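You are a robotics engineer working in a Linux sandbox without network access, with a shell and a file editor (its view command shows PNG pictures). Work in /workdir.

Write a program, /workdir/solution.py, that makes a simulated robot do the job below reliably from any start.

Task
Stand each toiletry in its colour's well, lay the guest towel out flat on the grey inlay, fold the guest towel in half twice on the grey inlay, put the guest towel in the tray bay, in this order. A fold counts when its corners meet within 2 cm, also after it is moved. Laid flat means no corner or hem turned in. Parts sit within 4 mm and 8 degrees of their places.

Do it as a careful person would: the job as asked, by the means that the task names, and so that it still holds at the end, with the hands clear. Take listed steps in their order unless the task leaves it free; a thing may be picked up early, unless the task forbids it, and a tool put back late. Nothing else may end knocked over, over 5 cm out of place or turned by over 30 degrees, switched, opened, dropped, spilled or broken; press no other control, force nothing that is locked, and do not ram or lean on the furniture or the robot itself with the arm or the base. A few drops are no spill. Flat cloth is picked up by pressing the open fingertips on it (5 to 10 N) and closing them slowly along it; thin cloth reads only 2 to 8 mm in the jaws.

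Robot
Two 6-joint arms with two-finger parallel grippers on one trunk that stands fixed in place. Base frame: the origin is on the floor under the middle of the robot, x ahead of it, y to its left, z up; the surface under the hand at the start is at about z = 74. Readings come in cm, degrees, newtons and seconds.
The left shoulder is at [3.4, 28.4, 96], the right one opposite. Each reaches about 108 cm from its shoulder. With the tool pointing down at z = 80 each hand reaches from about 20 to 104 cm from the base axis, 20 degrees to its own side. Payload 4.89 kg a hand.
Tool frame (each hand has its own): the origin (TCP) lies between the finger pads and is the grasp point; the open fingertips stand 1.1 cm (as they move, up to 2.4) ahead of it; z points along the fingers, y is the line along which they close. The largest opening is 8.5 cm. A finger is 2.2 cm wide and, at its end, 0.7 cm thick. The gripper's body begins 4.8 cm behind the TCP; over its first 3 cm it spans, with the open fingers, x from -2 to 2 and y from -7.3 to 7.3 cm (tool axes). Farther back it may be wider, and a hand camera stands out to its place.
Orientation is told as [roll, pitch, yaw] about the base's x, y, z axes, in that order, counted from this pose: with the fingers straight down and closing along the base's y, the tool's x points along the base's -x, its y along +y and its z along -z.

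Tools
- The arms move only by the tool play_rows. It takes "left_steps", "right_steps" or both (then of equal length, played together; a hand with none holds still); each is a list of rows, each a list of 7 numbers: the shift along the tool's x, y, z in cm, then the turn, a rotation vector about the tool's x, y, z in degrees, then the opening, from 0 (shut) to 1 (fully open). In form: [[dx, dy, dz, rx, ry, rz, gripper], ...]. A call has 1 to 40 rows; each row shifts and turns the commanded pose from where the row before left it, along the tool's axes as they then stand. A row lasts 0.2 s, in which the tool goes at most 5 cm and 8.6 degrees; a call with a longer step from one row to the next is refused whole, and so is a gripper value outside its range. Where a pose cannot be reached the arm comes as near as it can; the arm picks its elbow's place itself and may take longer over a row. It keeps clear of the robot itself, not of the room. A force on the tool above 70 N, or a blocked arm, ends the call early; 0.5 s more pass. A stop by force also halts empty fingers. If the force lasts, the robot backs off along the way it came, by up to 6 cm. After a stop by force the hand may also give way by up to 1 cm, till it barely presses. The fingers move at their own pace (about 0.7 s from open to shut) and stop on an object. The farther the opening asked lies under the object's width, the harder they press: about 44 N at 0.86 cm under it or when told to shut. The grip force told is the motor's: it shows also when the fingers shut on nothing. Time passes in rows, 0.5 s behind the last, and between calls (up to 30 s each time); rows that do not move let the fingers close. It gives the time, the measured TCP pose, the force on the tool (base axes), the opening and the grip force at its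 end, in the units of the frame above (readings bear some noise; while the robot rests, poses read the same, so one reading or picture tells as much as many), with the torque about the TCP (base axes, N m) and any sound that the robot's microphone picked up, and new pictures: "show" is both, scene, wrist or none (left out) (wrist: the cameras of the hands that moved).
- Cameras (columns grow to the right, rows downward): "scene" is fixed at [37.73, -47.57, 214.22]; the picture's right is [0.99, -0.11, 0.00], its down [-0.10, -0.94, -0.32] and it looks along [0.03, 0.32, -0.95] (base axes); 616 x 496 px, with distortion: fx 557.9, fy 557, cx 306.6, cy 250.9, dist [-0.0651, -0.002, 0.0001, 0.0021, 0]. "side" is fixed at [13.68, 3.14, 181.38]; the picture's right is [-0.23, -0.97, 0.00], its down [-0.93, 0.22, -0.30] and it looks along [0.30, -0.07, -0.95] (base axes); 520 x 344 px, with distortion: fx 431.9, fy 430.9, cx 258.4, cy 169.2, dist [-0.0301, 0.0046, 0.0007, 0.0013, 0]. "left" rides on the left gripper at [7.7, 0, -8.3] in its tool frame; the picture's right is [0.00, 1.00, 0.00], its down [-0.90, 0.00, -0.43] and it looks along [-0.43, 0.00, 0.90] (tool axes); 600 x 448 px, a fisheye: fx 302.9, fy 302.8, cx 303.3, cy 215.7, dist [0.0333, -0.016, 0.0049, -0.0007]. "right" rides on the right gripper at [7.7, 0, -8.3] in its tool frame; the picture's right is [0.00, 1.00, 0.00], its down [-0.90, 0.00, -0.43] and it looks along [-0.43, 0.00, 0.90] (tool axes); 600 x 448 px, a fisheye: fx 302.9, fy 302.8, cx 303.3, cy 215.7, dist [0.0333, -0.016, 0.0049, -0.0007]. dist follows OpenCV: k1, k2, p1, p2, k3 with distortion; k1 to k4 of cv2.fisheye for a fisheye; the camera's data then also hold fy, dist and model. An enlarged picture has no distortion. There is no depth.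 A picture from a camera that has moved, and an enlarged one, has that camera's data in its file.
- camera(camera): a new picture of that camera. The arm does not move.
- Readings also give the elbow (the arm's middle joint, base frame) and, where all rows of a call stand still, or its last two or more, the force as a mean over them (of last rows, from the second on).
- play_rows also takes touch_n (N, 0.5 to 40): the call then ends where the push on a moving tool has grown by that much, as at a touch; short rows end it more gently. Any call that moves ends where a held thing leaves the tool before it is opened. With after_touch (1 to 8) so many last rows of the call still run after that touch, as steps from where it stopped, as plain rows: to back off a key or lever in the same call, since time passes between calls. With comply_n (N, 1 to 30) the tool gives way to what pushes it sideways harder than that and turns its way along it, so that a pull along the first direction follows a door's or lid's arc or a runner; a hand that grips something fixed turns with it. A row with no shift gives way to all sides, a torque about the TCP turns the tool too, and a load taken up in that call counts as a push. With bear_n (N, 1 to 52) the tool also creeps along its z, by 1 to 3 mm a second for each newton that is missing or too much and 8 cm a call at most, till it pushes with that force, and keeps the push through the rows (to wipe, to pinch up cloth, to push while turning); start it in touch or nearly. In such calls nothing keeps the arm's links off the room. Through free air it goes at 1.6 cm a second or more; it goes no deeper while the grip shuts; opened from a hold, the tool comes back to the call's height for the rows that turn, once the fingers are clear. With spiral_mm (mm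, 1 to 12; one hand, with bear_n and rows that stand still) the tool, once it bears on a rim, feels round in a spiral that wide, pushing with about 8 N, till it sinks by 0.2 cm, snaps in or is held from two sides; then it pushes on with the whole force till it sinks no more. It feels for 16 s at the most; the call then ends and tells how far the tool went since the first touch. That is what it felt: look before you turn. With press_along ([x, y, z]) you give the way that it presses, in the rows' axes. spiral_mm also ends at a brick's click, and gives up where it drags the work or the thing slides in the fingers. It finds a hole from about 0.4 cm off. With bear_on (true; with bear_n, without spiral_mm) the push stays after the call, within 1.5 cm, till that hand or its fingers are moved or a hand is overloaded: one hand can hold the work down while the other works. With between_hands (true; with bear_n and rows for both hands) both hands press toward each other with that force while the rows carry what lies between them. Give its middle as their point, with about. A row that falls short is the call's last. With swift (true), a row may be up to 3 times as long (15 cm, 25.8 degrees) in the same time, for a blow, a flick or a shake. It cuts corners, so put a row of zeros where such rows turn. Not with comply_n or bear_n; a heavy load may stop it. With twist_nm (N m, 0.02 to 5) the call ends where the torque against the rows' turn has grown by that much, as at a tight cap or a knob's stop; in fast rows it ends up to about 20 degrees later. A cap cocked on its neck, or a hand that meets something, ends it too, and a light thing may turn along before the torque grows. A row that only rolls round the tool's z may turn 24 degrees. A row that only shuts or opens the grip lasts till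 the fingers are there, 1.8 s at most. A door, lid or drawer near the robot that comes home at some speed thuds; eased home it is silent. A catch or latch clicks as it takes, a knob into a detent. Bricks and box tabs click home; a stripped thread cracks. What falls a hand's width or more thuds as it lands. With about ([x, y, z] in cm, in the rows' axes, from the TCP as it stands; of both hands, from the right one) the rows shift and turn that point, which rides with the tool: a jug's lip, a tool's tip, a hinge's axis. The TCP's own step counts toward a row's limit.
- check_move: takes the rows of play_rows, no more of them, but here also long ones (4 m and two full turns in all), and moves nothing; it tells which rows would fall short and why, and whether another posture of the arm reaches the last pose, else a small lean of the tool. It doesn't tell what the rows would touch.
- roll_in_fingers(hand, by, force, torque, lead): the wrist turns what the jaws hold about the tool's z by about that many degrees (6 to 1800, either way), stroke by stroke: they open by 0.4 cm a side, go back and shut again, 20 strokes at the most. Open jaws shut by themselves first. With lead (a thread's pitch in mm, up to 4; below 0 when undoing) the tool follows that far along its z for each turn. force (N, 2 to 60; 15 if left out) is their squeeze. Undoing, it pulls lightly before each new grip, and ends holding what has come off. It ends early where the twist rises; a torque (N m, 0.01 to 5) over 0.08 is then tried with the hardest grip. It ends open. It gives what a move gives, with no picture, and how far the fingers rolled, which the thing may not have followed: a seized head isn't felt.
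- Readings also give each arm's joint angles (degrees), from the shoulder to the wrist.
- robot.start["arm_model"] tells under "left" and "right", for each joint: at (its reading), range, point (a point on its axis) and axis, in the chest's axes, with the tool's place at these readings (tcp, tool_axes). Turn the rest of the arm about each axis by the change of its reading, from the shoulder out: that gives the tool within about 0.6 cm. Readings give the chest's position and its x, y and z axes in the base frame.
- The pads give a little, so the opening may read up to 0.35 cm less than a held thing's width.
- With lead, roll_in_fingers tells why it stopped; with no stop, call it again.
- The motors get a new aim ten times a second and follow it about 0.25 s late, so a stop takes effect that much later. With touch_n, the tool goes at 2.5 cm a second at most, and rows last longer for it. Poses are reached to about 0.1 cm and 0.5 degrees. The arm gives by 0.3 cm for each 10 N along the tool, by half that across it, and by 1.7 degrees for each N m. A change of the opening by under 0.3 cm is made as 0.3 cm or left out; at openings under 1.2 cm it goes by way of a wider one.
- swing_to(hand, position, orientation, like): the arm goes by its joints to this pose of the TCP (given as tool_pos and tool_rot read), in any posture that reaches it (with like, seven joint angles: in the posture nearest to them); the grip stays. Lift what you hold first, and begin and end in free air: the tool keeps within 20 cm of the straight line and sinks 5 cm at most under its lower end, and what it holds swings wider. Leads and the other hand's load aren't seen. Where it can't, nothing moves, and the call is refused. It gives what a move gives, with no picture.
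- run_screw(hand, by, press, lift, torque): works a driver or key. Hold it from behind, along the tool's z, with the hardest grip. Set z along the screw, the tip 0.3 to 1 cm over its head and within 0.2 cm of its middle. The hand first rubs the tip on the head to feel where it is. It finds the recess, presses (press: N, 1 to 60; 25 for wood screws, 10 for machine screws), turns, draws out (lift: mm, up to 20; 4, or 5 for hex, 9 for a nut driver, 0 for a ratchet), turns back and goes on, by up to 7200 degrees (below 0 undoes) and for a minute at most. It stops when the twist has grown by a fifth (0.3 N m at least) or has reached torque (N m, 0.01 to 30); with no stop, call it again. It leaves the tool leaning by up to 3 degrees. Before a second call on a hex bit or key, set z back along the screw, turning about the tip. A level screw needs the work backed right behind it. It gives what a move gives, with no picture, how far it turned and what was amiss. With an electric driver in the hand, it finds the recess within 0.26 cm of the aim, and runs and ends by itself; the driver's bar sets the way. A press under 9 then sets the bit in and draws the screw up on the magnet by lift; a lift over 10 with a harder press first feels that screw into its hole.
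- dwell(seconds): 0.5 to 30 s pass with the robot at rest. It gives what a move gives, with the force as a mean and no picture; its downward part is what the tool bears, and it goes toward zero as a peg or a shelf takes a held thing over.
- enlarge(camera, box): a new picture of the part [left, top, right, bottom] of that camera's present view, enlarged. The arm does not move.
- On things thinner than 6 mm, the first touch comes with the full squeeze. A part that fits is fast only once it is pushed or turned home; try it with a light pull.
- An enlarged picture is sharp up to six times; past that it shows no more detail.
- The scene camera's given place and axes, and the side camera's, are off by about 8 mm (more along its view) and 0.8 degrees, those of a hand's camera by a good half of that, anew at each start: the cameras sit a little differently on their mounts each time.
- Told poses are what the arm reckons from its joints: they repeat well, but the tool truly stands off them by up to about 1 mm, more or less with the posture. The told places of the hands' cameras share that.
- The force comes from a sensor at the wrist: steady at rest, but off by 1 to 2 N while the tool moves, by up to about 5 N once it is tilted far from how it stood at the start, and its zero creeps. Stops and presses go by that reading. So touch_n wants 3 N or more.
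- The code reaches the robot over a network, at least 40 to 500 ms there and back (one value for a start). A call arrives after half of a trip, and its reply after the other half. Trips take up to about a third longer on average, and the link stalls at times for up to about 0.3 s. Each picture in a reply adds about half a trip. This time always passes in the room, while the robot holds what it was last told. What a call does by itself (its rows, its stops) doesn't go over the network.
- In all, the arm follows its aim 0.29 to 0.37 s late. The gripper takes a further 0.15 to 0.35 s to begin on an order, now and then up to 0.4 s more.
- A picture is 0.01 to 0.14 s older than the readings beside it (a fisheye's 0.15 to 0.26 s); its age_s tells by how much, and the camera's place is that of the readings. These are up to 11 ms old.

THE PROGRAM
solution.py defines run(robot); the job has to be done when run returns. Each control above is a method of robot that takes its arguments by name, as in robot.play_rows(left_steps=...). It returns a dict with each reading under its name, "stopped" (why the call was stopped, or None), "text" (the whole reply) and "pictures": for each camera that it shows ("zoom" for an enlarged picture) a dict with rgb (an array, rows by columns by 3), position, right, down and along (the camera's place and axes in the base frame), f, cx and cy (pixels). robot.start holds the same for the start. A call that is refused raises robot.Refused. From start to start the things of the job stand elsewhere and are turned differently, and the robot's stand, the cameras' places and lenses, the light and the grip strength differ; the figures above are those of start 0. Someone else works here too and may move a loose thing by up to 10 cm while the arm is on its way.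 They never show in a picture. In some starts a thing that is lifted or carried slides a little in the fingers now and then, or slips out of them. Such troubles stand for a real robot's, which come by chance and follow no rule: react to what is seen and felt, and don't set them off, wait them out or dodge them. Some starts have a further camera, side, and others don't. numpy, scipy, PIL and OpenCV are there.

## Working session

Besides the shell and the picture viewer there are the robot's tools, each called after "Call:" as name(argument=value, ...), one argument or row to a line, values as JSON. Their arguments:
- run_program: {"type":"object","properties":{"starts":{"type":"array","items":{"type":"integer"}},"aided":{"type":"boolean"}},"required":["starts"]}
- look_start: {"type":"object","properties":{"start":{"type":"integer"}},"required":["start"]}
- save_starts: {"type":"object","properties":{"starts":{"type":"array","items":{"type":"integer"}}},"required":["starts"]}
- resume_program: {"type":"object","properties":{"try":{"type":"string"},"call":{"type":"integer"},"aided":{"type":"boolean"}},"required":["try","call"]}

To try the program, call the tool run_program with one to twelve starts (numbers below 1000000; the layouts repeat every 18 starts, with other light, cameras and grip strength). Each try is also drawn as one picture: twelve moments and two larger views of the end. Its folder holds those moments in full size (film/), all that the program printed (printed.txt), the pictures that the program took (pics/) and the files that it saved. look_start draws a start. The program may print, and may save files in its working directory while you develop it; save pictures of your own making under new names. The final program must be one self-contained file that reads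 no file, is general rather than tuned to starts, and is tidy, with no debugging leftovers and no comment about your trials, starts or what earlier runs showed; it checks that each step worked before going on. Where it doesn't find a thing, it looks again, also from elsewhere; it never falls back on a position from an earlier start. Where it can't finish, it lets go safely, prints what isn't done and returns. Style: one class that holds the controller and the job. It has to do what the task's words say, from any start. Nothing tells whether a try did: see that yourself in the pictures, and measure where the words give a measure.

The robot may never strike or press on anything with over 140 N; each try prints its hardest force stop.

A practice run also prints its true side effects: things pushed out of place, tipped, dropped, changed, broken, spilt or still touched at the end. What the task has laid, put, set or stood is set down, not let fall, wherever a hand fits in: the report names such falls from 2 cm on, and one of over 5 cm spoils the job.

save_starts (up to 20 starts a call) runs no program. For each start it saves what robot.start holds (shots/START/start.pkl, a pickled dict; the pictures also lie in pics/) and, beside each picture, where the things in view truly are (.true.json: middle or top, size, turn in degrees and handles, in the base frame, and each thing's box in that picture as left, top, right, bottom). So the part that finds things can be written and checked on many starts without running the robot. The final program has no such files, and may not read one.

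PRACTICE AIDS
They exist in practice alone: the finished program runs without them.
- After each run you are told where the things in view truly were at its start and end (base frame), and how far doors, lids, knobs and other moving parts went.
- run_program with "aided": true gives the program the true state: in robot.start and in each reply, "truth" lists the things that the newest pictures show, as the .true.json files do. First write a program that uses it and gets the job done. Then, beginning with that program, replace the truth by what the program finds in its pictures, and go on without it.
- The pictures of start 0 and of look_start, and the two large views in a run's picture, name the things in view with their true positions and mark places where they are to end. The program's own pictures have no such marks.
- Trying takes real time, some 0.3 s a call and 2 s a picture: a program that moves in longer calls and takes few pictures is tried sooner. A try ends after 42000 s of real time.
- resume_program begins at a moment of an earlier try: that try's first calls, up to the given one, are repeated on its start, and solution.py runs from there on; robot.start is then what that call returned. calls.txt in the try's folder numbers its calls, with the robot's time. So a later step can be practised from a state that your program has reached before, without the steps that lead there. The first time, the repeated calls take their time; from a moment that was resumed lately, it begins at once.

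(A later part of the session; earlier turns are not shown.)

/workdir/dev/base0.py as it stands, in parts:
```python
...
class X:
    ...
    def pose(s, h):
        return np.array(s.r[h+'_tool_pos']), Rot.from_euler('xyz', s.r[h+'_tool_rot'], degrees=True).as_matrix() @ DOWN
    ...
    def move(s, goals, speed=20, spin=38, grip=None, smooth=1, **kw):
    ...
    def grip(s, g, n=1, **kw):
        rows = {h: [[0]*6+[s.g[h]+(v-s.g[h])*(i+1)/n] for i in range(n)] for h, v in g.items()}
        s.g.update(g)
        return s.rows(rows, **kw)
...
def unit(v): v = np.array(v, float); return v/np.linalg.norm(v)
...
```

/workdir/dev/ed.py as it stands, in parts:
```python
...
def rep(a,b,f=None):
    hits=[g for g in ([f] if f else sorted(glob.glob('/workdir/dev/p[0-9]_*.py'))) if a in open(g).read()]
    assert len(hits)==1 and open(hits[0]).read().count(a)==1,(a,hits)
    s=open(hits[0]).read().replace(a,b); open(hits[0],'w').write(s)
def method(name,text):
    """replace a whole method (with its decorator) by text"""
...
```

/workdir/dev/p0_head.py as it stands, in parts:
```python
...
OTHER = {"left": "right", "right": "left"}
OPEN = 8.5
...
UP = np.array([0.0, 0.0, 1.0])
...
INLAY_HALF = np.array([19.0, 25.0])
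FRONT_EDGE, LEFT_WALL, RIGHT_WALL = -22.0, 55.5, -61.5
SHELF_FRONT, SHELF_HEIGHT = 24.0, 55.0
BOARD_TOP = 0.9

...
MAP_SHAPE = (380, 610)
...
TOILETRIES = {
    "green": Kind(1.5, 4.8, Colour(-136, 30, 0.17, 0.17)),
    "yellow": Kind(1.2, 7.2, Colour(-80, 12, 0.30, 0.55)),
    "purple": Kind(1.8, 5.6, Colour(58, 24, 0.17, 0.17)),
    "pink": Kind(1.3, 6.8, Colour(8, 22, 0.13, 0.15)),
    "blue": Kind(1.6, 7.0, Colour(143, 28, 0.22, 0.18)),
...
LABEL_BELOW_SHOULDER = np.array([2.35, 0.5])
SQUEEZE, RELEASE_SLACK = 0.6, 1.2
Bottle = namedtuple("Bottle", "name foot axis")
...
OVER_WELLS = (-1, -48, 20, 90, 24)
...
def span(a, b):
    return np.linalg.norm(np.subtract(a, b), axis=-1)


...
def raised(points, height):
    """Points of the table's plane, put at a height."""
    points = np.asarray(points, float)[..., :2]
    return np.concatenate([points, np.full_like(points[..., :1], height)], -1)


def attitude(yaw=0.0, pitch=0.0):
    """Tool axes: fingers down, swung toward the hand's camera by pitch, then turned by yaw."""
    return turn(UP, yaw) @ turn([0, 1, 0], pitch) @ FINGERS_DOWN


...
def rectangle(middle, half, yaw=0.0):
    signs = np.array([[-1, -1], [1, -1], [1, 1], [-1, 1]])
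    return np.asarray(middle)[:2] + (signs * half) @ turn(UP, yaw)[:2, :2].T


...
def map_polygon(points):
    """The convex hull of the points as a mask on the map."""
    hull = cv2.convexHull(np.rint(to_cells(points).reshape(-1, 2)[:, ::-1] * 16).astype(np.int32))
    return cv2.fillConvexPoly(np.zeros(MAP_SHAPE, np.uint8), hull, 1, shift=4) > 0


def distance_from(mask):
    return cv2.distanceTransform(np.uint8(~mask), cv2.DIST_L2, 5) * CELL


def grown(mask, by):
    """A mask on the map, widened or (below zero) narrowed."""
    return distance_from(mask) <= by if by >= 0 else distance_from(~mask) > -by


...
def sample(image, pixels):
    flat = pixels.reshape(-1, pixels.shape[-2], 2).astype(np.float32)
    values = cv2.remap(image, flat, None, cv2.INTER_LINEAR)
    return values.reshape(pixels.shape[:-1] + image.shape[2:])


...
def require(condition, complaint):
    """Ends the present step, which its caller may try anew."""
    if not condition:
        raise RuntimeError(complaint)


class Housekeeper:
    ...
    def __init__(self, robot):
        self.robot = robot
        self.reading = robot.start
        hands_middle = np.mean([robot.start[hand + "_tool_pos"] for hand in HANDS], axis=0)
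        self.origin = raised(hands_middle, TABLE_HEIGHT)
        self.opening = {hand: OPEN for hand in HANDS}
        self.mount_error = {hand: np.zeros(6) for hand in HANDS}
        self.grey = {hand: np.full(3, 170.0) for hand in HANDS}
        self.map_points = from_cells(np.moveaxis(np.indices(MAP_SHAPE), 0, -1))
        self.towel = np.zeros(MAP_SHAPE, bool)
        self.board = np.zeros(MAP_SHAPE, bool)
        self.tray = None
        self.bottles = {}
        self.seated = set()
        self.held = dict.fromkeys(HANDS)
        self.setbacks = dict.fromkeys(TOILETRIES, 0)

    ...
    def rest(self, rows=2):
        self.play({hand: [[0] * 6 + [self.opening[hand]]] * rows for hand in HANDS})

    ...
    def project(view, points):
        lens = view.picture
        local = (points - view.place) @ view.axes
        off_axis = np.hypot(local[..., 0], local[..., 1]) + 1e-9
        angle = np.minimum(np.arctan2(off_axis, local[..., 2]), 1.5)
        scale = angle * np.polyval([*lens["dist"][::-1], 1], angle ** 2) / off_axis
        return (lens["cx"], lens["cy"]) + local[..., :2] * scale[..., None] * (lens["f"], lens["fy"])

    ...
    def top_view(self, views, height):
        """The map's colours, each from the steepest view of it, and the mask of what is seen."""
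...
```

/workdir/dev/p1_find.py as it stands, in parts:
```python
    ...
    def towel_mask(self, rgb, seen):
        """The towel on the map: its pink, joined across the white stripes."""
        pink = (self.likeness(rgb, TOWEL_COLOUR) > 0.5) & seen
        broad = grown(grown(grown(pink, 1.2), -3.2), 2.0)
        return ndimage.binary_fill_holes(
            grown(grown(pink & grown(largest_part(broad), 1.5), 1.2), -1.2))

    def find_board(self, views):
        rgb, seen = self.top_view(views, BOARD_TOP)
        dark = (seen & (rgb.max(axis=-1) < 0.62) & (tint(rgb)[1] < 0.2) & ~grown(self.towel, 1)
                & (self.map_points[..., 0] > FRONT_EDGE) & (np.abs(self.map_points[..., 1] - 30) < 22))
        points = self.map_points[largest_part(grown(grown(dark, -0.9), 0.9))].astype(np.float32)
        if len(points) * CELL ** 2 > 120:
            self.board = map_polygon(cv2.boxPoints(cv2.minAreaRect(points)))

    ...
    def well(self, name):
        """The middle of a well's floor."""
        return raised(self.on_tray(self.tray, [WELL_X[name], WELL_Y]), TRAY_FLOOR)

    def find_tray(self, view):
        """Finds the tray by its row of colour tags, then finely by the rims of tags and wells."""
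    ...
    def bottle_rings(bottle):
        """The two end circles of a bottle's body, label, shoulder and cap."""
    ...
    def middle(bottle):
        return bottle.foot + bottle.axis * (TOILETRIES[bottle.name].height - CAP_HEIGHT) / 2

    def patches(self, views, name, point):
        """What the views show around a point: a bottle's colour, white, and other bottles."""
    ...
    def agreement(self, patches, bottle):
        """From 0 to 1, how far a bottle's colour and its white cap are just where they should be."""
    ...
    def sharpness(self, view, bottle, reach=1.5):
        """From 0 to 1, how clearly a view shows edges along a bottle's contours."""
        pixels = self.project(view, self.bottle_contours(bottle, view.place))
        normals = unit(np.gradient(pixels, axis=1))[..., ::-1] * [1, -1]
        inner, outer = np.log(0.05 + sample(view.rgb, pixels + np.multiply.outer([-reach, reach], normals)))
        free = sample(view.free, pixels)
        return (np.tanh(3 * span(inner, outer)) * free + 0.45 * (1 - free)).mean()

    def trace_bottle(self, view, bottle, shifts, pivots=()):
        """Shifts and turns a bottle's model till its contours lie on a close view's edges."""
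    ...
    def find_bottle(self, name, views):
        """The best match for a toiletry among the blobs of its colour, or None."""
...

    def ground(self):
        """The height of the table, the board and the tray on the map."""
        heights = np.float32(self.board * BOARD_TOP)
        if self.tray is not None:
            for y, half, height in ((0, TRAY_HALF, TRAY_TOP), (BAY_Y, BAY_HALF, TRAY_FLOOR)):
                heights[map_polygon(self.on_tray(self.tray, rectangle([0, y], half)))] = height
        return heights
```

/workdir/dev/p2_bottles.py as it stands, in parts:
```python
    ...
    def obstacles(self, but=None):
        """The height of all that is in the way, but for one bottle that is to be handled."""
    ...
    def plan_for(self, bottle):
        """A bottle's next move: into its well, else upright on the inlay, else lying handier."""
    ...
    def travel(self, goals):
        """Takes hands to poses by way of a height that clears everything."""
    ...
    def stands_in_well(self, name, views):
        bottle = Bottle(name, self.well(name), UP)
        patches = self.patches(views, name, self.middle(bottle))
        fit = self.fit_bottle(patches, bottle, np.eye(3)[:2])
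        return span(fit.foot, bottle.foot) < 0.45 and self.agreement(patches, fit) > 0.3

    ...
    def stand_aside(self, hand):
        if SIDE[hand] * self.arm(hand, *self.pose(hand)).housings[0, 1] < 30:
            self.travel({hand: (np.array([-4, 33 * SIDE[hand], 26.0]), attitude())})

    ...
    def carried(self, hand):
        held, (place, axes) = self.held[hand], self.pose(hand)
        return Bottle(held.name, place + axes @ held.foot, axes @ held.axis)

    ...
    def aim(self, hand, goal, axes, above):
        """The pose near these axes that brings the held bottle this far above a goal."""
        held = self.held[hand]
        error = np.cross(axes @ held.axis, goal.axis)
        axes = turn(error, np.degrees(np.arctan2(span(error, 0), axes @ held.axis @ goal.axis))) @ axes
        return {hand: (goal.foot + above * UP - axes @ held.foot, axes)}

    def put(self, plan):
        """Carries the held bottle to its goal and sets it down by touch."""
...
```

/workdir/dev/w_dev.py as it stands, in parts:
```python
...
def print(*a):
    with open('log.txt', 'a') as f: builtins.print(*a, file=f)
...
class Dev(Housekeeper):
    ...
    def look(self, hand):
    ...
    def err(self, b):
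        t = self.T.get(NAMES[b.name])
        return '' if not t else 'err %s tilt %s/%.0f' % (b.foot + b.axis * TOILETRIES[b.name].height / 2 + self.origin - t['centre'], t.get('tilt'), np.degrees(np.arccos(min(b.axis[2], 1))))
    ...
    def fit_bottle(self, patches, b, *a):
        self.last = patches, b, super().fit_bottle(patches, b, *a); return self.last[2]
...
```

```bash
cd /workdir/dev && cat p2_bottles.py
```

```text
    # ---------------------------------------------------------------- planning grasps

    def obstacles(self, but=None):
        """The height of all that is in the way, but for one bottle that is to be handled."""
        heap = np.minimum(distance_from(~self.towel), HEAP_HEIGHT)
        if but is not None:
            away = span(self.map_points, self.middle(but)[:2])
            heap = np.minimum(heap, 0.7 * np.maximum(away - 5, 0))
        heights = np.maximum(self.ground(), np.float32(heap))
        for bottle in self.bottles.values():
            if but is None or bottle.name != but.name:
                for rings in self.bottle_rings(bottle):
                    heights = np.maximum(heights, np.float32(map_polygon(rings) * rings[..., 2].max()))
        return heights

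    @staticmethod
    def widened(heights):
        """The obstacles with ever wider margins around them, by margin."""
        return {cells * CELL: cv2.dilate(heights, cv2.getStructuringElement(
            cv2.MORPH_ELLIPSE, (2 * cells + 1,) * 2)) for cells in (0, 1, 2, 4, 6)}

    def strain(self, hand, place, axes):
        """How awkward a pose is for the arm: without end if out of reach or too near a wall."""
        arm = self.arm(hand, place, axes)
        wall = min(LEFT_WALL - arm.housings[:, 1].max(), arm.housings[:, 1].min() - RIGHT_WALL)
        if (not 24 < arm.stretch < 80 or abs(arm.bend) > 55 or abs(arm.roll) > 160 or wall < 7.2
                or arm.housings[:, 2].min() < 13 or (SIDE[hand] * arm.housings[:, 1]).min() < -18):
            return np.inf
        lean = np.degrees(np.arccos(np.clip(-axes[2, 2], -1, 1)))
        return ((arm.roll / 150) ** 2 + (lean / 50) ** 2 + (arm.bend / 60) ** 2
                + 0.15 * max(10 - wall, 0) + 0.1 * max(arm.stretch - 74, 0))

    def best_pose(self, hand, held, goal, margins, slack):
        """The cheapest pose that brings a bottle, held so in the tool frame, to a goal."""
        shape = self.gripper_shape(2 * TOILETRIES[goal.name].radius + slack)
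        points = np.vstack([shape.reshape(-1, 3), CAMERA_BOX])
        headroom = np.interp(points[:, 2], [-8, -2.5, -1.5], [1.2, 0.7, 0.15])
        if goal.axis[2] > 0.95:
            closings = [unit(np.cross(goal.axis, way)) for way in raised(CIRCLE, 0)]
        else:
            level = unit(np.cross(goal.axis, UP))
            closings = [turn(goal.axis, roll) @ level for roll in (0, 180, 12, -12, 168, -168)]
        grasp = np.array([np.cross([0, 1, 0], held.axis), [0, 1, 0], held.axis])
        best = (np.inf, None)
        for closing in closings:
            axes = np.column_stack([np.cross(closing, goal.axis), closing, goal.axis]) @ grasp
            place = goal.foot - axes @ held.foot
            cost = self.strain(hand, place, axes) + 3 * abs(closing[2])
            if cost < best[0]:
                body = place + points @ axes.T
                room = [margin for margin, heights in margins.items()
                        if (body[:, 2] - headroom > map_value(heights, body)).all()]
                cost += 0.8 / (max(room) + 0.15) if room else np.inf
                if cost < best[0]:
                    best = (cost, (place, axes))
        return best

    @staticmethod
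    def hold(bottle, tilt, higher=0.0):
        """A bottle in the tool frame, when the fingers meet its axis at this tilt."""
        kind = TOILETRIES[bottle.name]
        shoulder = kind.height - CAP_HEIGHT
        axis = turn([0, 1, 0], -tilt) @ -UP
        pads = (tip_ahead(2 * kind.radius) - 1.1) * UP
        pad_depth = 0.3 + higher + 1.1 * np.abs(axis).sum()
        if bottle.axis[2] > 0.95:
            level = max(shoulder - 0.9 + higher, TRAY_TOP - TRAY_FLOOR + pad_depth)
            return Bottle(bottle.name, pads - level * axis, axis)
        below = unit(UP - axis * axis[2]) * max(pad_depth - kind.radius, 0)
        return Bottle(bottle.name, pads + below - (shoulder / 2 + 0.3) * axis, axis)

    def plan_transfer(self, hand, bottle, goal, tilts):
        """The cheapest way to take a bottle and put it at a goal with one grasp, or None."""
        margins = self.widened(self.obstacles(but=bottle))
        best = None
        for (slack, higher), tilt in product(((1.8, 0.0), (1.0, 0.0), (1.0, 0.5)), tilts):
            held = self.hold(bottle, tilt, higher)
            cost, take = self.best_pose(hand, held, bottle, margins, slack)
            cost += 2 / slack + 2 * higher
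            if cost < (best.cost if best else np.inf):
                more, put = self.best_pose(hand, held, goal, margins, RELEASE_SLACK)
                if cost + more < (best.cost if best else np.inf):
                    best = SimpleNamespace(cost=cost + more, hand=hand, bottle=bottle, goal=goal,
                                           held=held, take=take, put=put, slack=slack)
        return best

    def relay_spots(self, bottle):
        """Free places on the inlay that both hands reach, the best first."""
        room = distance_from(self.obstacles(but=bottle) > 0.3)
        spots = np.mgrid[-10:10:2.0, -18:14:2.0].reshape(2, -1).T
        merit = np.minimum(map_value(room, spots), 9) - 0.12 * span(spots, [-4, -14])
        chosen = []
        for spot in spots[np.argsort(-merit)]:
            if map_value(room, spot) > 4 and all(span(spot, other) > 7 for other in chosen):
                chosen.append(spot)
        return [raised(spot, 0) for spot in chosen[:3]]

    def plan_for(self, bottle):
        """A bottle's next move: into its well, else upright on the inlay, else lying handier."""
        name, upright = bottle.name, bottle.axis[2] > 0.95
        hands = HANDS if bottle.foot[1] > -8 else HANDS[::-1]
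        spots, choices = self.relay_spots(bottle), []
        if bottle.axis[2] > 0.995 and bottle.foot[1] < 16:
            choices.append(("right", Bottle(name, self.well(name), UP), range(-35, 1, 5)))
        tilts = range(-45, 46, 15) if upright else np.r_[-65:-24:5, 25:66:5]
        choices += [(hand, Bottle(name, spot, UP), tilts) for spot, hand in product(spots, hands)]
        if not upright:
            for spot, hand, heading in product(spots, hands, (150, -100, 100)):
                axis = turn(UP, heading * SIDE[hand])[:, 0]
                lying = Bottle(name, spot + TOILETRIES[name].radius * UP - 3 * axis, axis)
                choices.append((hand, lying, np.r_[-130:-49:10, 50:131:10]))
        plans = (self.plan_transfer(hand, bottle, goal, tilts) for hand, goal, tilts in choices)
        return next(filter(None, plans), None)

    # ---------------------------------------------------------------- the toiletries

    def travel(self, goals):
        """Takes hands to poses by way of a height that clears everything."""
        heights = cv2.dilate(self.obstacles(), np.ones((21, 21)))
        lifted, arrived = {}, {}
        for hand, goal in goals.items():
            points = [self.gripper_shape(self.opening[hand]), CAMERA_BOX]
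            points += [self.bottle_rings(self.held[hand])] if self.held[hand] else []
            points = np.vstack([part.reshape(-1, 3) for part in points])
            start, level = self.pose(hand), 0.0
            ends = [self.coordinates(hand, *pose) for pose in (start, goal)]
            for place, axes in map(self.pose_at, np.linspace(*ends, 30)):
                body = raised(place, 0) + points @ axes.T
                level = max(level, (map_value(heights, body) + 1.5 - body[:, 2]).max())
            lifted[hand] = (raised(start[0], max(start[0][2], level)), start[1])
            arrived[hand] = (raised(goal[0], max(goal[0][2], level)), goal[1])
        self.move(lifted, lifted, arrived, arrived, goals)
        for hand, goal in goals.items():
            miss = self.step(self.pose(hand), goal)
            require(span(miss[:3], 0) < 0.6 and span(miss[3:], 0) < 3, f"the {hand} arm fell short")

    def look_from(self, **stations):
        """Views of the hands named, each from its station (x, y, z, yaw, pitch)."""
        self.travel({hand: (np.array(station[:3], float), attitude(*station[3:]))
                     for hand, station in stations.items()})
        return [self.look(hand) for hand in stations]

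    def stands_in_well(self, name, views):
        bottle = Bottle(name, self.well(name), UP)
        patches = self.patches(views, name, self.middle(bottle))
        fit = self.fit_bottle(patches, bottle, np.eye(3)[:2])
        return span(fit.foot, bottle.foot) < 0.45 and self.agreement(patches, fit) > 0.3

    def survey(self):
        """Finds tray, towel, board and toiletries, looking farther afield for what is missing."""
        views = self.look_from(left=(-11, 16, 25, -90, 26), right=(3, -26, 30, 0, 15))
        views += self.look_from(left=(11, 16, 25, -90, 26), right=OVER_WELLS)
        if not self.find_tray(views[-1]):
            views += self.look_from(right=(-1, -38, 30, 90, 15))
            require(self.find_tray(views[-1]), "the tray is not in sight")
        self.towel = self.towel_mask(*self.top_view(views, 2))
        self.find_board(views)
        self.seated = {name for name in TOILETRIES if self.stands_in_well(name, views[1::2])}
        self.bottles = {name: Bottle(name, self.well(name), UP) for name in self.seated}
        for x, y, z, yaw in ((None,) * 4, (-10, 14, 24, 0), (14, 14, 24, 0), (-10, 32, 22, 0),
                             (14, 32, 22, 0), (26, 20, 30, -90)):
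            if x is not None:
                views += self.look_from(left=(x, y, z, yaw, 15), right=(x, -y - 4, z, -yaw, 15))
            for name in TOILETRIES.keys() - self.bottles.keys():
                bottle = self.find_bottle(name, views)
                if bottle:
                    self.bottles[name] = bottle
            if len(self.bottles) == len(TOILETRIES):
                break
        return views

    def stand_aside(self, hand):
        if SIDE[hand] * self.arm(hand, *self.pose(hand)).housings[0, 1] < 30:
            self.travel({hand: (np.array([-4, 33 * SIDE[hand], 26.0]), attitude())})

    def take(self, plan, views):
        """Looks at the bottle once more from just above it, and grips it."""
        hand, bottle, (place, axes) = plan.hand, plan.bottle, plan.take
        width = 2 * TOILETRIES[bottle.name].radius
        self.opening[hand] = OPEN
        rise = unit(UP - axes[:, 1] * axes[2, 1])
        top = self.bottle_rings(bottle)[..., 2].max()
        self.travel({hand: (place + rise * (top + 4.0 - place[2]), axes)})
        close = self.patches([self.look(hand)], bottle.name, self.middle(bottle))
        pivots = [] if bottle.axis[2] > 0.95 else [UP]
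        seen = self.fit_bottle(close, bottle, np.eye(3)[:2], pivots)
        require(self.agreement(close, seen) > 0.3 and seen.axis @ bottle.axis > 0.97
                and span(self.middle(seen), self.middle(bottle)) < 0.8,
                f"the {bottle.name} toiletry is not where it was")
        axes = Rotation.from_rotvec(np.cross(bottle.axis, seen.axis)).as_matrix() @ axes
        place = seen.foot - axes @ plan.held.foot
        self.opening[hand] = width + plan.slack
        self.move({hand: (place + rise * (top + 3.2 - place[2]), axes)}, speed=3)
        touched = self.move({hand: (place, axes)}, speed=2.5, smooth=1, touch_n=7)
        require(not touched or span(self.pose(hand)[0], place) < 0.4, "the fingers met something")
        self.grip([hand], width - SQUEEZE, rows=3)
        self.rest()
        require(-0.45 < self.width(hand) - width < 0.3 and self.reading[hand + "_finger_force"] > 8,
                f"the {bottle.name} toiletry is not in the fingers")
        place, axes = self.pose(hand)
        self.held[hand] = Bottle(bottle.name, (seen.foot - place) @ axes * [1, 0, 1],
                                 unit(seen.axis @ axes * [1, 0, 1]))
        del self.bottles[bottle.name]

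    def carried(self, hand):
        held, (place, axes) = self.held[hand], self.pose(hand)
        return Bottle(held.name, place + axes @ held.foot, axes @ held.axis)

    def has_slid(self, hand):
        """Looks at the held bottle, and takes note if it sits otherwise than thought."""
        bottle, (place, axes) = self.carried(hand), self.pose(hand)
        require(self.reading[hand + "_finger_force"] > 5, f"the {bottle.name} toiletry is lost")
        patches = self.patches([self.look(hand)], bottle.name, bottle.foot + bottle.axis)
        seen = self.fit_bottle(patches, bottle, axes.T[::2], [axes[:, 1]])
        require(self.agreement(patches, seen) > 0.25, f"the {bottle.name} toiletry is not in sight")
        slid = self.agreement(patches, seen) > self.agreement(patches, bottle) + 0.12
        if slid:
            self.held[hand] = Bottle(bottle.name, (seen.foot - place) @ axes, seen.axis @ axes)
        return slid

    def aim(self, hand, goal, axes, above):
        """The pose near these axes that brings the held bottle this far above a goal."""
        held = self.held[hand]
        error = np.cross(axes @ held.axis, goal.axis)
        axes = turn(error, np.degrees(np.arctan2(span(error, 0), axes @ held.axis @ goal.axis))) @ axes
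        return {hand: (goal.foot + above * UP - axes @ held.foot, axes)}

    def put(self, plan):
        """Carries the held bottle to its goal and sets it down by touch."""
        hand, goal, axes = plan.hand, plan.goal, plan.put[1]
        into_well = span(goal.foot, self.well(goal.name)) < 1
        depth = TRAY_TOP - TRAY_FLOOR if into_well else 0
        for _ in range(3):
            self.travel(self.aim(hand, goal, axes, depth + 2.0))
            if not self.has_slid(hand):
                break
        self.move(self.aim(hand, goal, axes, depth + 0.5), speed=2.5, smooth=1, touch_n=5)
        touched = self.move(self.aim(hand, goal, axes, depth + 0.3), self.aim(hand, goal, axes, -0.8),
                            speed=0.8, smooth=1, touch_n=4)
        if into_well and self.carried(hand).foot[2] > TRAY_FLOOR + 0.7:
            self.play({hand: [[0] * 6 + [self.opening[hand]]] * 5}, bear_n=8, spiral_mm=8,
                      press_along=list(-self.pose(hand)[1][2]))
            require(self.carried(hand).foot[2] < TRAY_FLOOR + 0.7,
                    f"the {goal.name} toiletry does not enter its well")
        require(touched, f"the {goal.name} toiletry did not touch down")
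        self.let_go(hand)

    def let_go(self, hand):
        bottle, axes = self.carried(hand), self.pose(hand)[1]
        self.grip([hand], 2 * TOILETRIES[bottle.name].radius + RELEASE_SLACK, rows=3)
        self.held[hand] = None
        top = self.bottle_rings(bottle)[..., 2].max()
        rise = unit(UP - axes[:, 1] * axes[2, 1])
        self.shift([hand], rise * (top + 4.5 - self.pose(hand)[0][2]), speed=8, smooth=3)
        self.bottles[bottle.name] = bottle

    def lay_aside(self, hand):
        """Sets a held bottle down on a free place of the inlay."""
        if self.reading[hand + "_finger_force"] < 5:
            self.held[hand] = None
            return
        bottle, axes = self.carried(hand), self.pose(hand)[1]
        spot = [*self.relay_spots(bottle), np.zeros(3)][0]
        drop = bottle.foot[2] - self.bottle_rings(bottle)[..., 2].min()
        goal = Bottle(bottle.name, spot + drop * UP, bottle.axis)
        self.travel(self.aim(hand, goal, axes, 3))
        self.move(self.aim(hand, goal, axes, -2), speed=1.2, smooth=1, touch_n=4)
        self.let_go(hand)

    def attempt(self, step, *arguments):
        """Runs a step. Tells whether it went through, and says why if not."""
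        try:
            step(*arguments)
        except (RuntimeError, self.robot.Refused) as trouble:
            print(f"{step.__name__}: {trouble}")
            return False
        return True

    def free_hands(self):
        for hand in HANDS * 3:
            if self.held[hand]:
                self.attempt(self.lay_aside, hand)

    def advance_a_toiletry(self):
        """Surveys the table and brings one toiletry, move by move, into its well."""
        views = self.survey()
        waiting = [name for name in reversed(TOILETRIES) if name in self.bottles.keys() - self.seated]
        plans = (self.plan_for(self.bottles[name]) for name in
                 sorted(waiting, key=lambda name: self.setbacks[name] // 2))
        plan = next(filter(None, plans), None)
        require(plan or len(self.seated) == len(TOILETRIES), "no toiletry can be reached")
        for _ in range(3):
            if plan is None:
                break
            name = plan.bottle.name
            self.setbacks[name] += 1
            self.stand_aside(OTHER[plan.hand])
            self.take(plan, views)
            self.put(plan)
            self.setbacks[name] -= 1
            if span(plan.goal.foot, self.well(name)) < 1:
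                self.seated.add(name)
                break
            plan = self.plan_for(plan.goal)

    def stand_toiletries(self):
        for _ in range(24):
            all_put = len(self.seated) == len(TOILETRIES)
            done = self.attempt(self.advance_a_toiletry)
            self.free_hands()
            if all_put and done and len(self.seated) == len(TOILETRIES):
                return True
        return False
```

```bash
cd /workdir/dev && cat mk.sh w_dev.py w_b.py ed.py off.py sv.py
```

```text
#!/bin/bash
cd /workdir; cat dev/p[0-9]_*.py dev/w_dev.py dev/w_$1.py > solution.py; python3 -c "import solution"; date


import pickle, time, traceback, builtins
np.set_printoptions(precision=2, suppress=True, linewidth=250)
def print(*a):
    with open('log.txt', 'a') as f: builtins.print(*a, file=f)
NAMES={'green':'lip balm pot','yellow':'sun lotion flask','purple':'bath salts jar','pink':'hand cream flask','blue':'mouthwash flask','orange':'bath oil flask'}
class Dev(Housekeeper):
    n = 0; T = {}; calls = 0; t0 = time.time(); fails = 0
    def where(self):
        return '>'.join(f.name for f in traceback.extract_stack()[:-2] if hasattr(Housekeeper, f.name) and f.name not in ('attempt', 'move', 'play') and f.lineno < Dev.where.__code__.co_firstlineno)[-46:]
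    def look(self, hand):
        r = self.robot.camera(camera=hand); p = r['pictures'][hand]; self.calls += 1
        for t in r.get('truth') or []: self.T[t['name']] = t
        self.n += 1
        pickle.dump(dict(hand=hand, pic={k: x for k, x in p.items() if k != 'rgb'}, png=cv2.imencode('.png', p['rgb'])[1], reading={k: x for k, x in self.reading.items() if k != 'pictures'}, origin=self.origin, mount=self.mount_error, grey=self.grey, truth=r.get('truth'), arm=self.robot.start['arm_model'], where=self.where(),
                         state=dict(tray=self.tray, seated=self.seated)), open('v%03d.pkl' % self.n, 'wb'))
        tw = [t for t in r.get('truth') or [] if t['name'] == 'guest towel']
        print('  #%d V%d' % (self.calls, self.n), hand, self.where(), *([np.round(np.array(tw[0]['own_corners']) - self.origin, 1).tolist(), [x for k, x in tw[0].items() if 'open' in k]] if tw and 'toiletr' not in self.where() and 'calib' not in self.where() and len(self.seated) == 6 else []))
        return self.view_of(hand, p)
    def play(self, rows, **o):
        s = super().play(rows, **o); self.calls += (len(next(iter(rows.values()))) + 39) // 40
        print('  #%d t%.0f' % (self.calls, self.reading['t']), self.where(), *['%s %s F%s w%.2f/%.0f' % (h[0], self.coordinates(h, *self.pose(h)), self.force(h), self.width(h), self.reading[h + '_finger_force']) for h in rows], (s or '')[:150], *[l for l in self.reading['text'].splitlines() if 'sound' in l or 'spiral' in l or 'felt' in l or 'heard' in l])
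        return s
    def err(self, b):
        t = self.T.get(NAMES[b.name])
        return '' if not t else 'err %s tilt %s/%.0f' % (b.foot + b.axis * TOILETRIES[b.name].height / 2 + self.origin - t['centre'], t.get('tilt'), np.degrees(np.arccos(min(b.axis[2], 1))))
    def survey(self):
        v = super().survey()
        print('SURVEY tray', self.tray, sorted(self.seated), *['%s %s' % (n, self.err(b)) for n, b in self.bottles.items() if n not in self.seated], 'real %.0f' % (time.time() - self.t0))
        return v
    def take(self, plan, *a):
        print('TAKE', plan.hand, plan.bottle, '->', plan.goal.foot, plan.goal.axis, 'cost %.1f' % plan.cost, plan.slack)
        super().take(plan, *a); print('TOOK', self.err(self.carried(plan.hand)))
    def fit_bottle(self, patches, b, *a):
        self.last = patches, b, super().fit_bottle(patches, b, *a); return self.last[2]
    def has_slid(self, hand):
        s = super().has_slid(hand); P, b, f = self.last
        print('SLID' if s else 'HELD', b.name, '%.2f' % self.agreement(P, b), self.err(b), '| fit %.2f' % self.agreement(P, f), self.err(f), 'dfoot', f.foot - b.foot); return s
    def let_go(self, hand):
        b = self.carried(hand); print('LETGO', b.name, b.foot, 'well', b.foot - self.well(b.name)); super().let_go(hand)
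    def attempt(self, step, *a):
        ok = super().attempt(step, *a)
        if not ok: self.fails += 1; print('FAILED', step.__name__)
        return ok
def run(robot):
    h = Dev(robot); ok = None
    try: ok = main(h)
    except Exception: print(traceback.format_exc()); builtins.print(traceback.format_exc()[-200:])
    builtins.print(ok, 'fails', h.fails, 'real %.0f' % (time.time() - h.t0))
def main(h):
    h.calibrate(30); ok = h.stand_toiletries()
    h.look_from(left=(0,25,20,-90,0), right=(0,-10,20,-90,25))
    return ok
import glob
def rep(a,b,f=None):
    hits=[g for g in ([f] if f else sorted(glob.glob('/workdir/dev/p[0-9]_*.py'))) if a in open(g).read()]
    assert len(hits)==1 and open(hits[0]).read().count(a)==1,(a,hits)
    s=open(hits[0]).read().replace(a,b); open(hits[0],'w').write(s)
def method(name,text):
    """replace a whole method (with its decorator) by text"""
    import re
    for g in sorted(glob.glob('/workdir/dev/p[0-9]_*.py')):
        s=open(g).read()
        m=re.search(r'^(    @staticmethod\n)?    def %s\(.*?(?=^\n    (def |@|# ---)|\Z)'%name,s,re.S|re.M)
        if m:
            text=text.lstrip('\n'); open(g,'w').write(s[:m.start()]+text+s[m.end()+(0 if text else 1):]); return
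    raise KeyError(name)
import glob, pickle, os, sys, time
sys.path.insert(0,'/workdir/dev')
from mont import mont
exec(''.join(open(f).read() for f in sorted(glob.glob('/workdir/dev/p[0-9]_*.py'))))
np.set_printoptions(precision=2, suppress=True, linewidth=200)
NAMES={'green':'lip balm pot','yellow':'sun lotion flask','purple':'bath salts jar','pink':'hand cream flask','blue':'mouthwash flask','orange':'bath oil flask'}
def load(run, ids, h=None):
    vs=[]
    for i in ids:
        d=pickle.load(open(f'{run}/v{i:03d}.pkl','rb'))
        if 'rgb' not in d['pic']: d['pic']['rgb']=cv2.imdecode(d['png'],1)
        if h is None: h=Housekeeper(SimpleNamespace(start=dict(d['reading'],arm_model=d['arm']))); h.T={}
        h.reading=d['reading']; h.origin=d['origin']; h.mount_error=d['mount']; h.grey=d['grey']
        for k,x in d.get('state',{}).items(): setattr(h,k,x)
        for t in d['truth'] or []: h.T[t['name']]=t
        v=h.view_of(d['hand'],d['pic']); v.truth=d['truth']; vs.append(v)
    return h,vs
def bgr(rgb,g=170): return np.ascontiguousarray(np.clip(rgb*g,0,255).astype(np.uint8)[...,::-1])
def runs(n): return sorted(glob.glob(f'/workdir/runs/{n:03d}_*'),key=lambda s:int(s.split('start')[-1].split('_')[0]))
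from off import *
r=sys.argv[1]; cols=int(sys.argv[2]); sc=float(sys.argv[3]); ids=[int(x.strip('V')) for x in sys.argv[4:]]
h,vs=load('/workdir/runs/'+r,ids); mont([np.ascontiguousarray(v.picture['rgb'][...,::-1]) for v in vs],cols,'/workdir/view/a.jpg',sc,ids)
```

```bash
cd /workdir/dev && cat > /tmp/e1.py <<'EOF'
import sys; sys.path.insert(0,'/workdir/dev')
from ed import *
rep("SQUEEZE, RELEASE_SLACK = 0.6, 1.2","SQUEEZE, RELEASE_SLACK = 0.9, 1.2")
rep("SHELF_FRONT, SHELF_HEIGHT = 24.0, 55.0\n","")
method('look_from','''
    def look_from(self, **stations):
        """Views of the hands named, each from its station (x, y, z, yaw, pitch)."""
        self.travel({hand: (np.array(station[:3], float), attitude(*station[3:]))
                     for hand, station in stations.items()})
        if any(self.opening[hand] < OPEN for hand in stations):
            self.grip(stations, OPEN)
        return [self.look(hand) for hand in stations]
''')
method('survey','''
    def survey(self):
        """Finds tray, towel, board and toiletries, looking farther afield for what is missing."""
        views = self.look_from(left=(-11, 16, 25, -90, 26), right=(-6, -24, 26, 0, 15))
        views += self.look_from(left=(11, 16, 25, -90, 26), right=(9, -28, 22, 0, 15))
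        views += self.look_from(right=OVER_WELLS)
        if not self.find_tray(views[-1]):
            views += self.look_from(right=(-1, -38, 30, 90, 15))
            require(self.find_tray(views[-1]), "the tray is not in sight")
        self.towel = self.towel_mask(*self.top_view(views, 2))
        self.find_board(views)
        self.seated = {name for name in TOILETRIES if self.stands_in_well(name, views[3:])}
        self.bottles = {name: Bottle(name, self.well(name), UP) for name in self.seated}
        for station in (None, (-10, 14, 24), (14, 14, 22), (-10, 32, 22), (14, 32, 22), (26, 20, 17)):
            if station:
                x, y, z = station
                views += self.look_from(left=(x, y, z, 0, 15), right=(x, -y - 4, z, 0, 15))
            for name in TOILETRIES.keys() - self.bottles.keys():
                bottle = self.find_bottle(name, views)
                if bottle:
                    self.bottles[name] = bottle
            if len(self.bottles) == len(TOILETRIES):
                break
        self.clutter = self.unknown_things(views)
''')
rep('''    def ground(self):''','''    def unknown_things(self, views):
        """Where on the map the colours show of toiletries that were not made out."""
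        marks = np.zeros(MAP_SHAPE, bool)
        for name, view in product(TOILETRIES.keys() - self.bottles.keys(), views[:5]):
            marks |= sample(view.colours[name], self.project(view, raised(self.map_points, 2))) > 0.5
        return grown(grown(marks & ~grown(self.towel, 2), -0.3), 1) & self.inlay

    def ground(self):''')
rep('''        self.board = np.zeros(MAP_SHAPE, bool)
''','''        self.board = np.zeros(MAP_SHAPE, bool)
        self.clutter = np.zeros(MAP_SHAPE, bool)
        self.inlay = map_polygon(rectangle([0, 0], INLAY_HALF))
''')
rep("room = distance_from(self.obstacles(but=bottle) > 0.3)","room = distance_from((self.obstacles(but=bottle) > 0.3) | self.clutter)")
method('take','''
    def hover(self, bottle, place, axes, clearance):
        """The pose from which the fingers come straight down on both sides of a bottle."""
        rise = unit(UP - axes[:, 1] * axes[2, 1])
        return place + rise * (self.bottle_rings(bottle)[..., 2].max() + clearance - place[2]), axes

    def close_in(self, bottle):
        """Plans a bottle's next move, and refines it by a look from just above the grasp."""
        name = bottle.name
        for _ in range(3):
            plan = self.plan_for(bottle)
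            require(plan, f"the {name} toiletry cannot be reached")
            self.stand_aside(OTHER[plan.hand])
            self.travel({plan.hand: self.hover(bottle, *plan.take, 4.0)})
            if self.opening[plan.hand] < OPEN:
                self.grip([plan.hand], OPEN)
            view = self.look(plan.hand)
            close = self.patches([view], name, self.middle(bottle))
            freedom = (np.eye(3)[:2], [] if bottle.axis[2] > 0.95 else [UP])
            seen = self.trace_bottle(view, self.fit_bottle(close, bottle, *freedom), *freedom)
            require(self.agreement(close, seen) > 0.4, f"the {name} toiletry is not where it was")
            self.bottles[name] = seen
            if seen.axis @ bottle.axis > 0.98 and span(self.middle(seen), self.middle(bottle)) < 0.7:
                axes = Rotation.from_rotvec(np.cross(bottle.axis, seen.axis)).as_matrix() @ plan.take[1]
                plan.bottle, plan.take = seen, (seen.foot - axes @ plan.held.foot, axes)
                return plan
            bottle = seen
        raise RuntimeError(f"the {name} toiletry does not keep still")

    def take(self, plan):
        hand, bottle = plan.hand, plan.bottle
        width = 2 * TOILETRIES[bottle.name].radius
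        self.opening[hand] = width + plan.slack
        self.move({hand: self.hover(bottle, *plan.take, 3.2)}, speed=1.5)
        touched = self.move({hand: plan.take}, speed=2.5, smooth=1, touch_n=7)
        require(not touched or span(self.pose(hand)[0], plan.take[0]) < 0.4, "the fingers met something")
        self.grip([hand], width - SQUEEZE, rows=3)
        self.rest()
        place, axes = self.pose(hand)
        self.held[hand] = Bottle(bottle.name, (bottle.foot - place) @ axes * [1, 0, 1],
                                 unit(bottle.axis @ axes * [1, 0, 1]))
        del self.bottles[bottle.name]
        if not (-0.55 < self.width(hand) - width < 0.3 and self.reading[hand + "_finger_force"] > 8):
            self.let_go(hand)
            raise RuntimeError(f"the {bottle.name} toiletry is not in the fingers")
''')
method('has_slid','''
    def has_slid(self, hand):
        """Looks at the held bottle, and takes note if it clearly sits otherwise than thought."""
        bottle, (place, axes) = self.carried(hand), self.pose(hand)
        require(self.reading[hand + "_finger_force"] > 5, f"the {bottle.name} toiletry is lost")
        view = self.look(hand)
        seen = self.trace_bottle(view, bottle, axes.T[::2], [axes[:, 1]])
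        slid = self.sharpness(view, seen) > max(self.sharpness(view, bottle, 2.5) + 0.12, 0.55)
        if slid:
            self.held[hand] = Bottle(bottle.name, (seen.foot - place) @ axes, seen.axis @ axes)
        return slid
''')
method('let_go','''
    def let_go(self, hand):
        bottle = self.carried(hand)
        self.grip([hand], 2 * TOILETRIES[bottle.name].radius + RELEASE_SLACK, rows=3)
        self.held[hand] = None
        self.move({hand: self.hover(bottle, *self.pose(hand), 4.5)}, speed=8, smooth=3)
        self.bottles[bottle.name] = bottle
''')
method('advance_a_toiletry','''
    def advance_a_toiletry(self):
        """Surveys the table and brings one toiletry, move by move, into its well."""
        self.survey()
        if len(self.seated) == len(TOILETRIES):
            return
        waiting = [name for name in reversed(TOILETRIES) if name in self.bottles.keys() - self.seated]
        waiting.sort(key=lambda name: self.setbacks[name] // 2)
        name = next((name for name in waiting if self.plan_for(self.bottles[name])), None)
        require(name, "no toiletry can be reached")
        self.setbacks[name] += 1
        bottle = self.bottles[name]
        for _ in range(3):
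            plan = self.close_in(bottle)
            self.take(plan)
            self.put(plan)
            bottle = plan.goal
            if span(bottle.foot, self.well(name)) < 1:
                self.seated.add(name)
                break
''')
rep("self.travel(self.aim(hand, goal, axes, depth + 2.0))","self.travel(self.aim(hand, goal, axes, depth + 2.5))")
s=open('/workdir/dev/w_dev.py').read()
a=s.index("    def fit_bottle(self"); b=s.index("    def let_go")
s=s[:a]+'''    def trace_bottle(self, view, b, *a):
        self.last = view, b, super().trace_bottle(view, b, *a); return self.last[2]
    def has_slid(self, hand):
        s = super().has_slid(hand); P, b, f = self.last
        print('SLID' if s else 'HELD', b.name, '%.2f/%.2f' % (self.sharpness(P, b), self.sharpness(P, b, 2.5)), self.err(b), '| fit %.2f' % self.sharpness(P, f), self.err(f), 'dfoot', f.foot - b.foot); return s
'''+s[b:]
open('/workdir/dev/w_dev.py','w').write(s)
EOF
python3 /tmp/e1.py && ./mk.sh b && cat t2.py e7.py base0.py
```

```text
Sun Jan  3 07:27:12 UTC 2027
from off import *
ims=[]
for r in runs(10):
    h,vs=load(r,range(9,16)); t=time.process_time()
    ok=h.find_tray(vs[1]); t1=h.tray+[*h.origin[:2],0]-[*h.T['bath tray']['centre'][:2],0]
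    h.find_tray(vs[5]); t2=h.tray+[*h.origin[:2],0]-[*h.T['bath tray']['centre'][:2],0]
    V=[vs[0],vs[2],vs[1],vs[3]]
    h.towel=h.towel_mask(*h.top_view(V,2)); h.find_board(V)
    out=[]
    for n,k in TOILETRIES.items():
        b=h.find_bottle(n,V)
        if b is None: out.append(n+' NONE'); ims.append(np.zeros((PATCH,PATCH,3),np.uint8)); continue
        P=h.patches(V,n,h.middle(b)); e=b.foot+b.axis*k.height/2+h.origin-h.T[NAMES[n]]['centre']
        out.append('%s%s %.2f %s'%(n[:2],'|' if b.axis[2]>.9 else '-',h.agreement(P,b),np.rint(e*10).astype(int)))
        p=max(P,key=lambda p:p.scale); im=bgr(sample(p.view.rgb,p.corner+p.scale*np.indices((PATCH,PATCH)).T)); c=h.sketch(p,h.bottle_rings(b))
        im[(c!=np.roll(c,1,0))|(c!=np.roll(c,1,1))]=(0,0,255); ims.append(im)
    print(r[-7:],t1,t2,*out,'%.1fs'%(time.process_time()-t),int(h.board.sum()*.04))
mont(ims,12,'/workdir/view/a.jpg',1)
def pinch2(x, goals, w=3.0, f=7, n=4):
    """goals: hand -> (xy of the finger that stays, R, side of that finger along tool y)"""
    x.move({h: [([*(p-sd*w/2*R[:2,1]), 82], R), ([*(p-sd*w/2*R[:2,1]), 77.2], R)] for h, (p, R, sd) in goals.items()}, grip={h: w/8.5 for h in goals})
    rows = {h: [[0]*6+[w/8.5]]*5 + [[0, sd*w/2/n, 0,0,0,0, w/8.5*(1-(i+1)/n)] for i in range(n)] + [[0]*7]*1 for h, (p, R, sd) in goals.items()}
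    x.g.update({h: 0 for h in goals})
    x.rows(rows, bear_n=f); x.st('pinched2')
def run(robot):
    x = X(robot)
    var = {51.8: 0, 64.59: 1, 64.42: 2, 52.75: 3, 68.22: 4, 49.38: 5}[x.r['left_tool_pos'][0]]
    C = x.towel(); ix, iy = x.T['grey inlay']['top'][:2]; ex = ix-22
    c = C[3]; d = unit((np.array(x.T['guest towel']['centre'])-c)[:2])
    p = c[:2] + 2.5*d
    x.move({'left': ([*p, 90], att(ang(d))), 'right': ([52,iy-18,92], att(90,-5))})
    x.pinch({'left': (p, att(ang(d)))}, n=4)
    x.move({'left': [([*p, 84], None), ([ix-6,iy-7,128], att(-60,-25))]}, speed=20, smooth=6); x.st()
    x.move({'left': [([ix-6,iy+9,119], att(-75,-10)), ([ix-6,iy+26,106], att(-90,0))]}, speed=15, smooth=6); x.st(); x.pic('scene'); C = x.towel()
    c = C[1]; d = unit((np.array(x.T['guest towel']['centre'])-c)[:2])
    p = c[:2] + 2.0*d
    x.pinch({'right': (p, att(ang(d)))}, n=4)
    def both(px, w, z, yaw): return {'right': ([px,iy-w/2,z], att(yaw)), 'left': ([px,iy+w/2,z], att(-yaw))}
    def seq(*L): return {h: [l[h] for l in L] for h in HANDS}
    x.move(seq(both(ix-10, 44, 106, 90), both(ex-5, 44, 106, 90), both(ex-5, 44, 88, 90)), smooth=5); x.st()
    x.move(seq(both(ix+3, 44, 84, 90), both(ix+12, 44, 79, 90)), speed=15, smooth=3)
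    x.grip({'left': 0.5}, 1); 
    x.move({'left': [([ix+12,iy+20,88], None), ([ix-6,iy+10,90], att(-10,10))]}); x.pic('scene'); C = x.towel()
    c = C[0]; d = unit(unit((C[3]-c)[:2])+unit((C[1]-c)[:2]))
    p = c[:2] + 2.5*d
    x.pinch({'left': (p, att(ang(d)))}, n=4)
    x.move(both(ix-8, 34, 111, 100), smooth=4); t0 = x.tension()
    for w in (36,37,38,39,40,41,42):
        x.move(both(ix-8, w, 111, 100), speed=5); t = x.tension()-t0; print(w, t)
        if t > 1.5: break
    w -= 0.7
    x.move(seq(both(ex-5, w, 111, 100), both(ex-5, w, 92, 100)), smooth=5); x.st()
    x.move(seq(both(ix, w, 82, 135), both(ix+12.5, w, 77.3, 135)), speed=15, smooth=3); x.st()
    x.grip({'right': 0.5, 'left': .5}, 3)
    def look():
        x.move({h: [(x.pose(h)[0]+[0,0,6], None), ([ix+2, iy+sg*14, 100], att(0, 20))] for h, sg in zip(HANDS, (1, -1))}, grip={'left': 1, 'right': 1}); x.pic('right'); x.pic('left'); return x.towel()
    C = look()
    # fold right short edge to the left
    o = np.argsort(C[:,1]); Rr = sorted(o[:2], key=lambda i: C[i,0]); Ll = sorted(o[2:], key=lambda i: C[i,0])
    u = unit((C[Ll].mean(0)-C[Rr].mean(0))[:2]); v = np.array([u[1], -u[0]])
    inn, w, tilt = [(2.2, 3.0, 0), (2.2, 3.0, 40), (3.0, 4.0, 0), (3.0, 4.0, 40), (3.2, 2.6, 0), (3.2, 2.6, 40)][var]
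    R = att(ang(v))
    src = {'right': C[Rr[0],:2]+inn*u+1.5*v, 'left': C[Rr[1],:2]+inn*u-1.5*v}
    dst = {'right': C[Ll[0],:2]-inn*u+1.5*v, 'left': C[Ll[1],:2]-inn*u-1.5*v}
    x.move({h: ([*src[h], 92], R) for h in HANDS})
    pinch2(x, {h: (src[h], R, 1) for h in HANDS}, w); x.pic('right'); x.pic('left')
    W = {h: [] for h in HANDS}
    for s_, z in ((.08, 5), (.25, 11), (.5, 15), (.75, 11), (.95, 4), (1, 1)):
        for h in HANDS:
            Rt = turn([*v, 0], -tilt*s_) @ R
            W[h].append((np.array([*(src[h]+(dst[h]-src[h])*s_), 74.4+z]) - 2.4*Rt[:,2], Rt))
    x.move(W, speed=14, smooth=3); x.st('folded'); x.pic('right'); x.pic('left'); x.towel('held')
    x.grip({'right': 0.45, 'left': .45}, 2); x.pic('right'); x.pic('left'); x.towel('open')
    x.move({h: (x.pose(h)[0]+[0,0,10], R) for h in HANDS}); x.pic('right'); x.pic('left'); x.towel('clear')
import pickle, time, builtins
def print(*a):
    with open('log.txt', 'a') as f: builtins.print(*a, file=f)
import numpy as np, cv2
from scipy.spatial.transform import Rotation as Rot
np.set_printoptions(precision=2, suppress=True, linewidth=160)
DOWN = np.diag([-1.0, 1.0, -1.0])
HANDS = ("left", "right")
def turn(axis, deg):
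    a = np.asarray(axis, float)
    return Rot.from_rotvec(a / np.linalg.norm(a) * np.radians(deg)).as_matrix()
def att(yaw=0, pitch=0, roll=0):
    return turn([0,0,1], yaw) @ turn([0,1,0], pitch) @ turn([1,0,0], roll) @ DOWN
class X:
    def __init__(s, robot):
        s.robot = robot; s.r = robot.start
        s.g = {h: (1.0 if s.r[h+'_grip_width'] > 8.3 else 0.0 if s.r[h+'_finger_force'] > 5 else s.r[h+'_grip_width']/8.5) for h in HANDS}
        s.n = 0; s.T = {}; s.t0 = time.time(); s.note(s.r)
    def note(s, r):
        if 'left_tool_pos' in r: s.r = r
        for t in r.get('truth') or []: s.T[t['name']] = t
        return r
    def pose(s, h):
        return np.array(s.r[h+'_tool_pos']), Rot.from_euler('xyz', s.r[h+'_tool_rot'], degrees=True).as_matrix() @ DOWN
    def st(s, tag=''):
        print('%-10s t=%.1f real=%.0f' % (tag, s.r['t'], time.time()-s.t0), *[(s.r[h+'_tool_pos'], s.r[h+'_tool_rot'], s.r[h+'_wrist_force'], s.r[h+'_grip_width']) for h in HANDS], s.r['stopped'])
    def rows(s, rows, **kw):
        n = len(next(iter(rows.values())))
        for i in range(0, n, 40):
            r = s.note(s.robot.play_rows(**{h+'_steps': [[float(x) for x in w] for w in v[i:i+40]] for h, v in rows.items()}, **kw))
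            if r['stopped']: break
        return r
    def move(s, goals, speed=20, spin=38, grip=None, smooth=1, **kw):
        goals = {h: (v if isinstance(v, list) else [v]) for h, v in goals.items()}
        if grip: s.g.update(grip)
        path = {h: [s.pose(h)] for h in goals}
        for k in range(len(next(iter(goals.values())))):
            seg = {}; n = 1
            for h in goals:
                p0, R0 = path[h][-1]; p1, R1 = goals[h][k]
                p1 = p0 if p1 is None else np.array(p1, float); R1 = R0 if R1 is None else R1
                w = Rot.from_matrix(R0.T @ R1).as_rotvec(); seg[h] = (p0, p1-p0, w, R0)
                n = max(n, int(np.ceil(np.linalg.norm(p1-p0)/(speed*.2))), int(np.ceil(np.degrees(np.linalg.norm(w))/(spin*.2))))
            for h, (p0, d, w, R0) in seg.items():
                path[h] += [(p0+d*i/n, R0 @ Rot.from_rotvec(w*i/n).as_matrix()) for i in range(1, n+1)]
        rows = {}
        for h, P in path.items():
            P = P[:1]*(smooth-1) + P + P[-1:]*(smooth-1)
            P = [(np.mean([p for p, _ in P[i:i+smooth]], 0), Rot.from_matrix([R for _, R in P[i:i+smooth]]).mean().as_matrix()) for i in range(len(P)-smooth+1)]
            rows[h] = [[*(R.T @ (q-p)), *np.degrees(Rot.from_matrix(R.T @ S).as_rotvec()), s.g[h]] for (p, R), (q, S) in zip(P, P[1:])]
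        return s.rows(rows, **kw)
    def grip(s, g, n=1, **kw):
        rows = {h: [[0]*6+[s.g[h]+(v-s.g[h])*(i+1)/n] for i in range(n)] for h, v in g.items()}
        s.g.update(g)
        return s.rows(rows, **kw)
    def pic(s, cam, tag=''):
        r = s.note(s.robot.camera(camera=cam)); p = r['pictures'][cam]
        s.n += 1
        pickle.dump(dict(pic=p, cam=cam, pose={h: s.pose(h) for h in HANDS}, truth=r.get('truth')), open('p%03d_%s_%s.pkl' % (s.n, cam, tag), 'wb'))
        return p
    def towel(s, tag=''):
        t = s.T['guest towel']; print(tag, 'TOWEL', {k: v for k, v in t.items() if k not in ('name', 'box', 'corners')}); return np.array(t['own_corners'])
    def pinch(s, goals, w=4.5, f=7, n=8, z0=77.0):
        """goals: hand -> (xy, R)"""
        s.move({h: [([*p[:2], 84], R), ([*p[:2], z0], R)] for h, (p, R) in goals.items()}, grip={h: w/8.5 for h in goals})
        rows = {h: [[0]*6+[w/8.5]]*6 + [[0]*6+[w/8.5*(1-(i+1)/n)] for i in range(n)] + [[0]*7]*2 for h in goals}
        s.g.update({h: 0 for h in goals})
        r = s.rows(rows, bear_n=f); s.st('pinched')
        return r
    def tension(s):
        r = s.rows({h: [[0]*6+[s.g[h]]]*2 for h in HANDS})
        d = s.pose('left')[0]-s.pose('right')[0]; d /= np.linalg.norm(d)
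        return (np.array(r['right_wrist_force'])-r['left_wrist_force']) @ d / 2
def unit(v): v = np.array(v, float); return v/np.linalg.norm(v)
def ang(d): return np.degrees(np.arctan2(d[1], d[0]))
```

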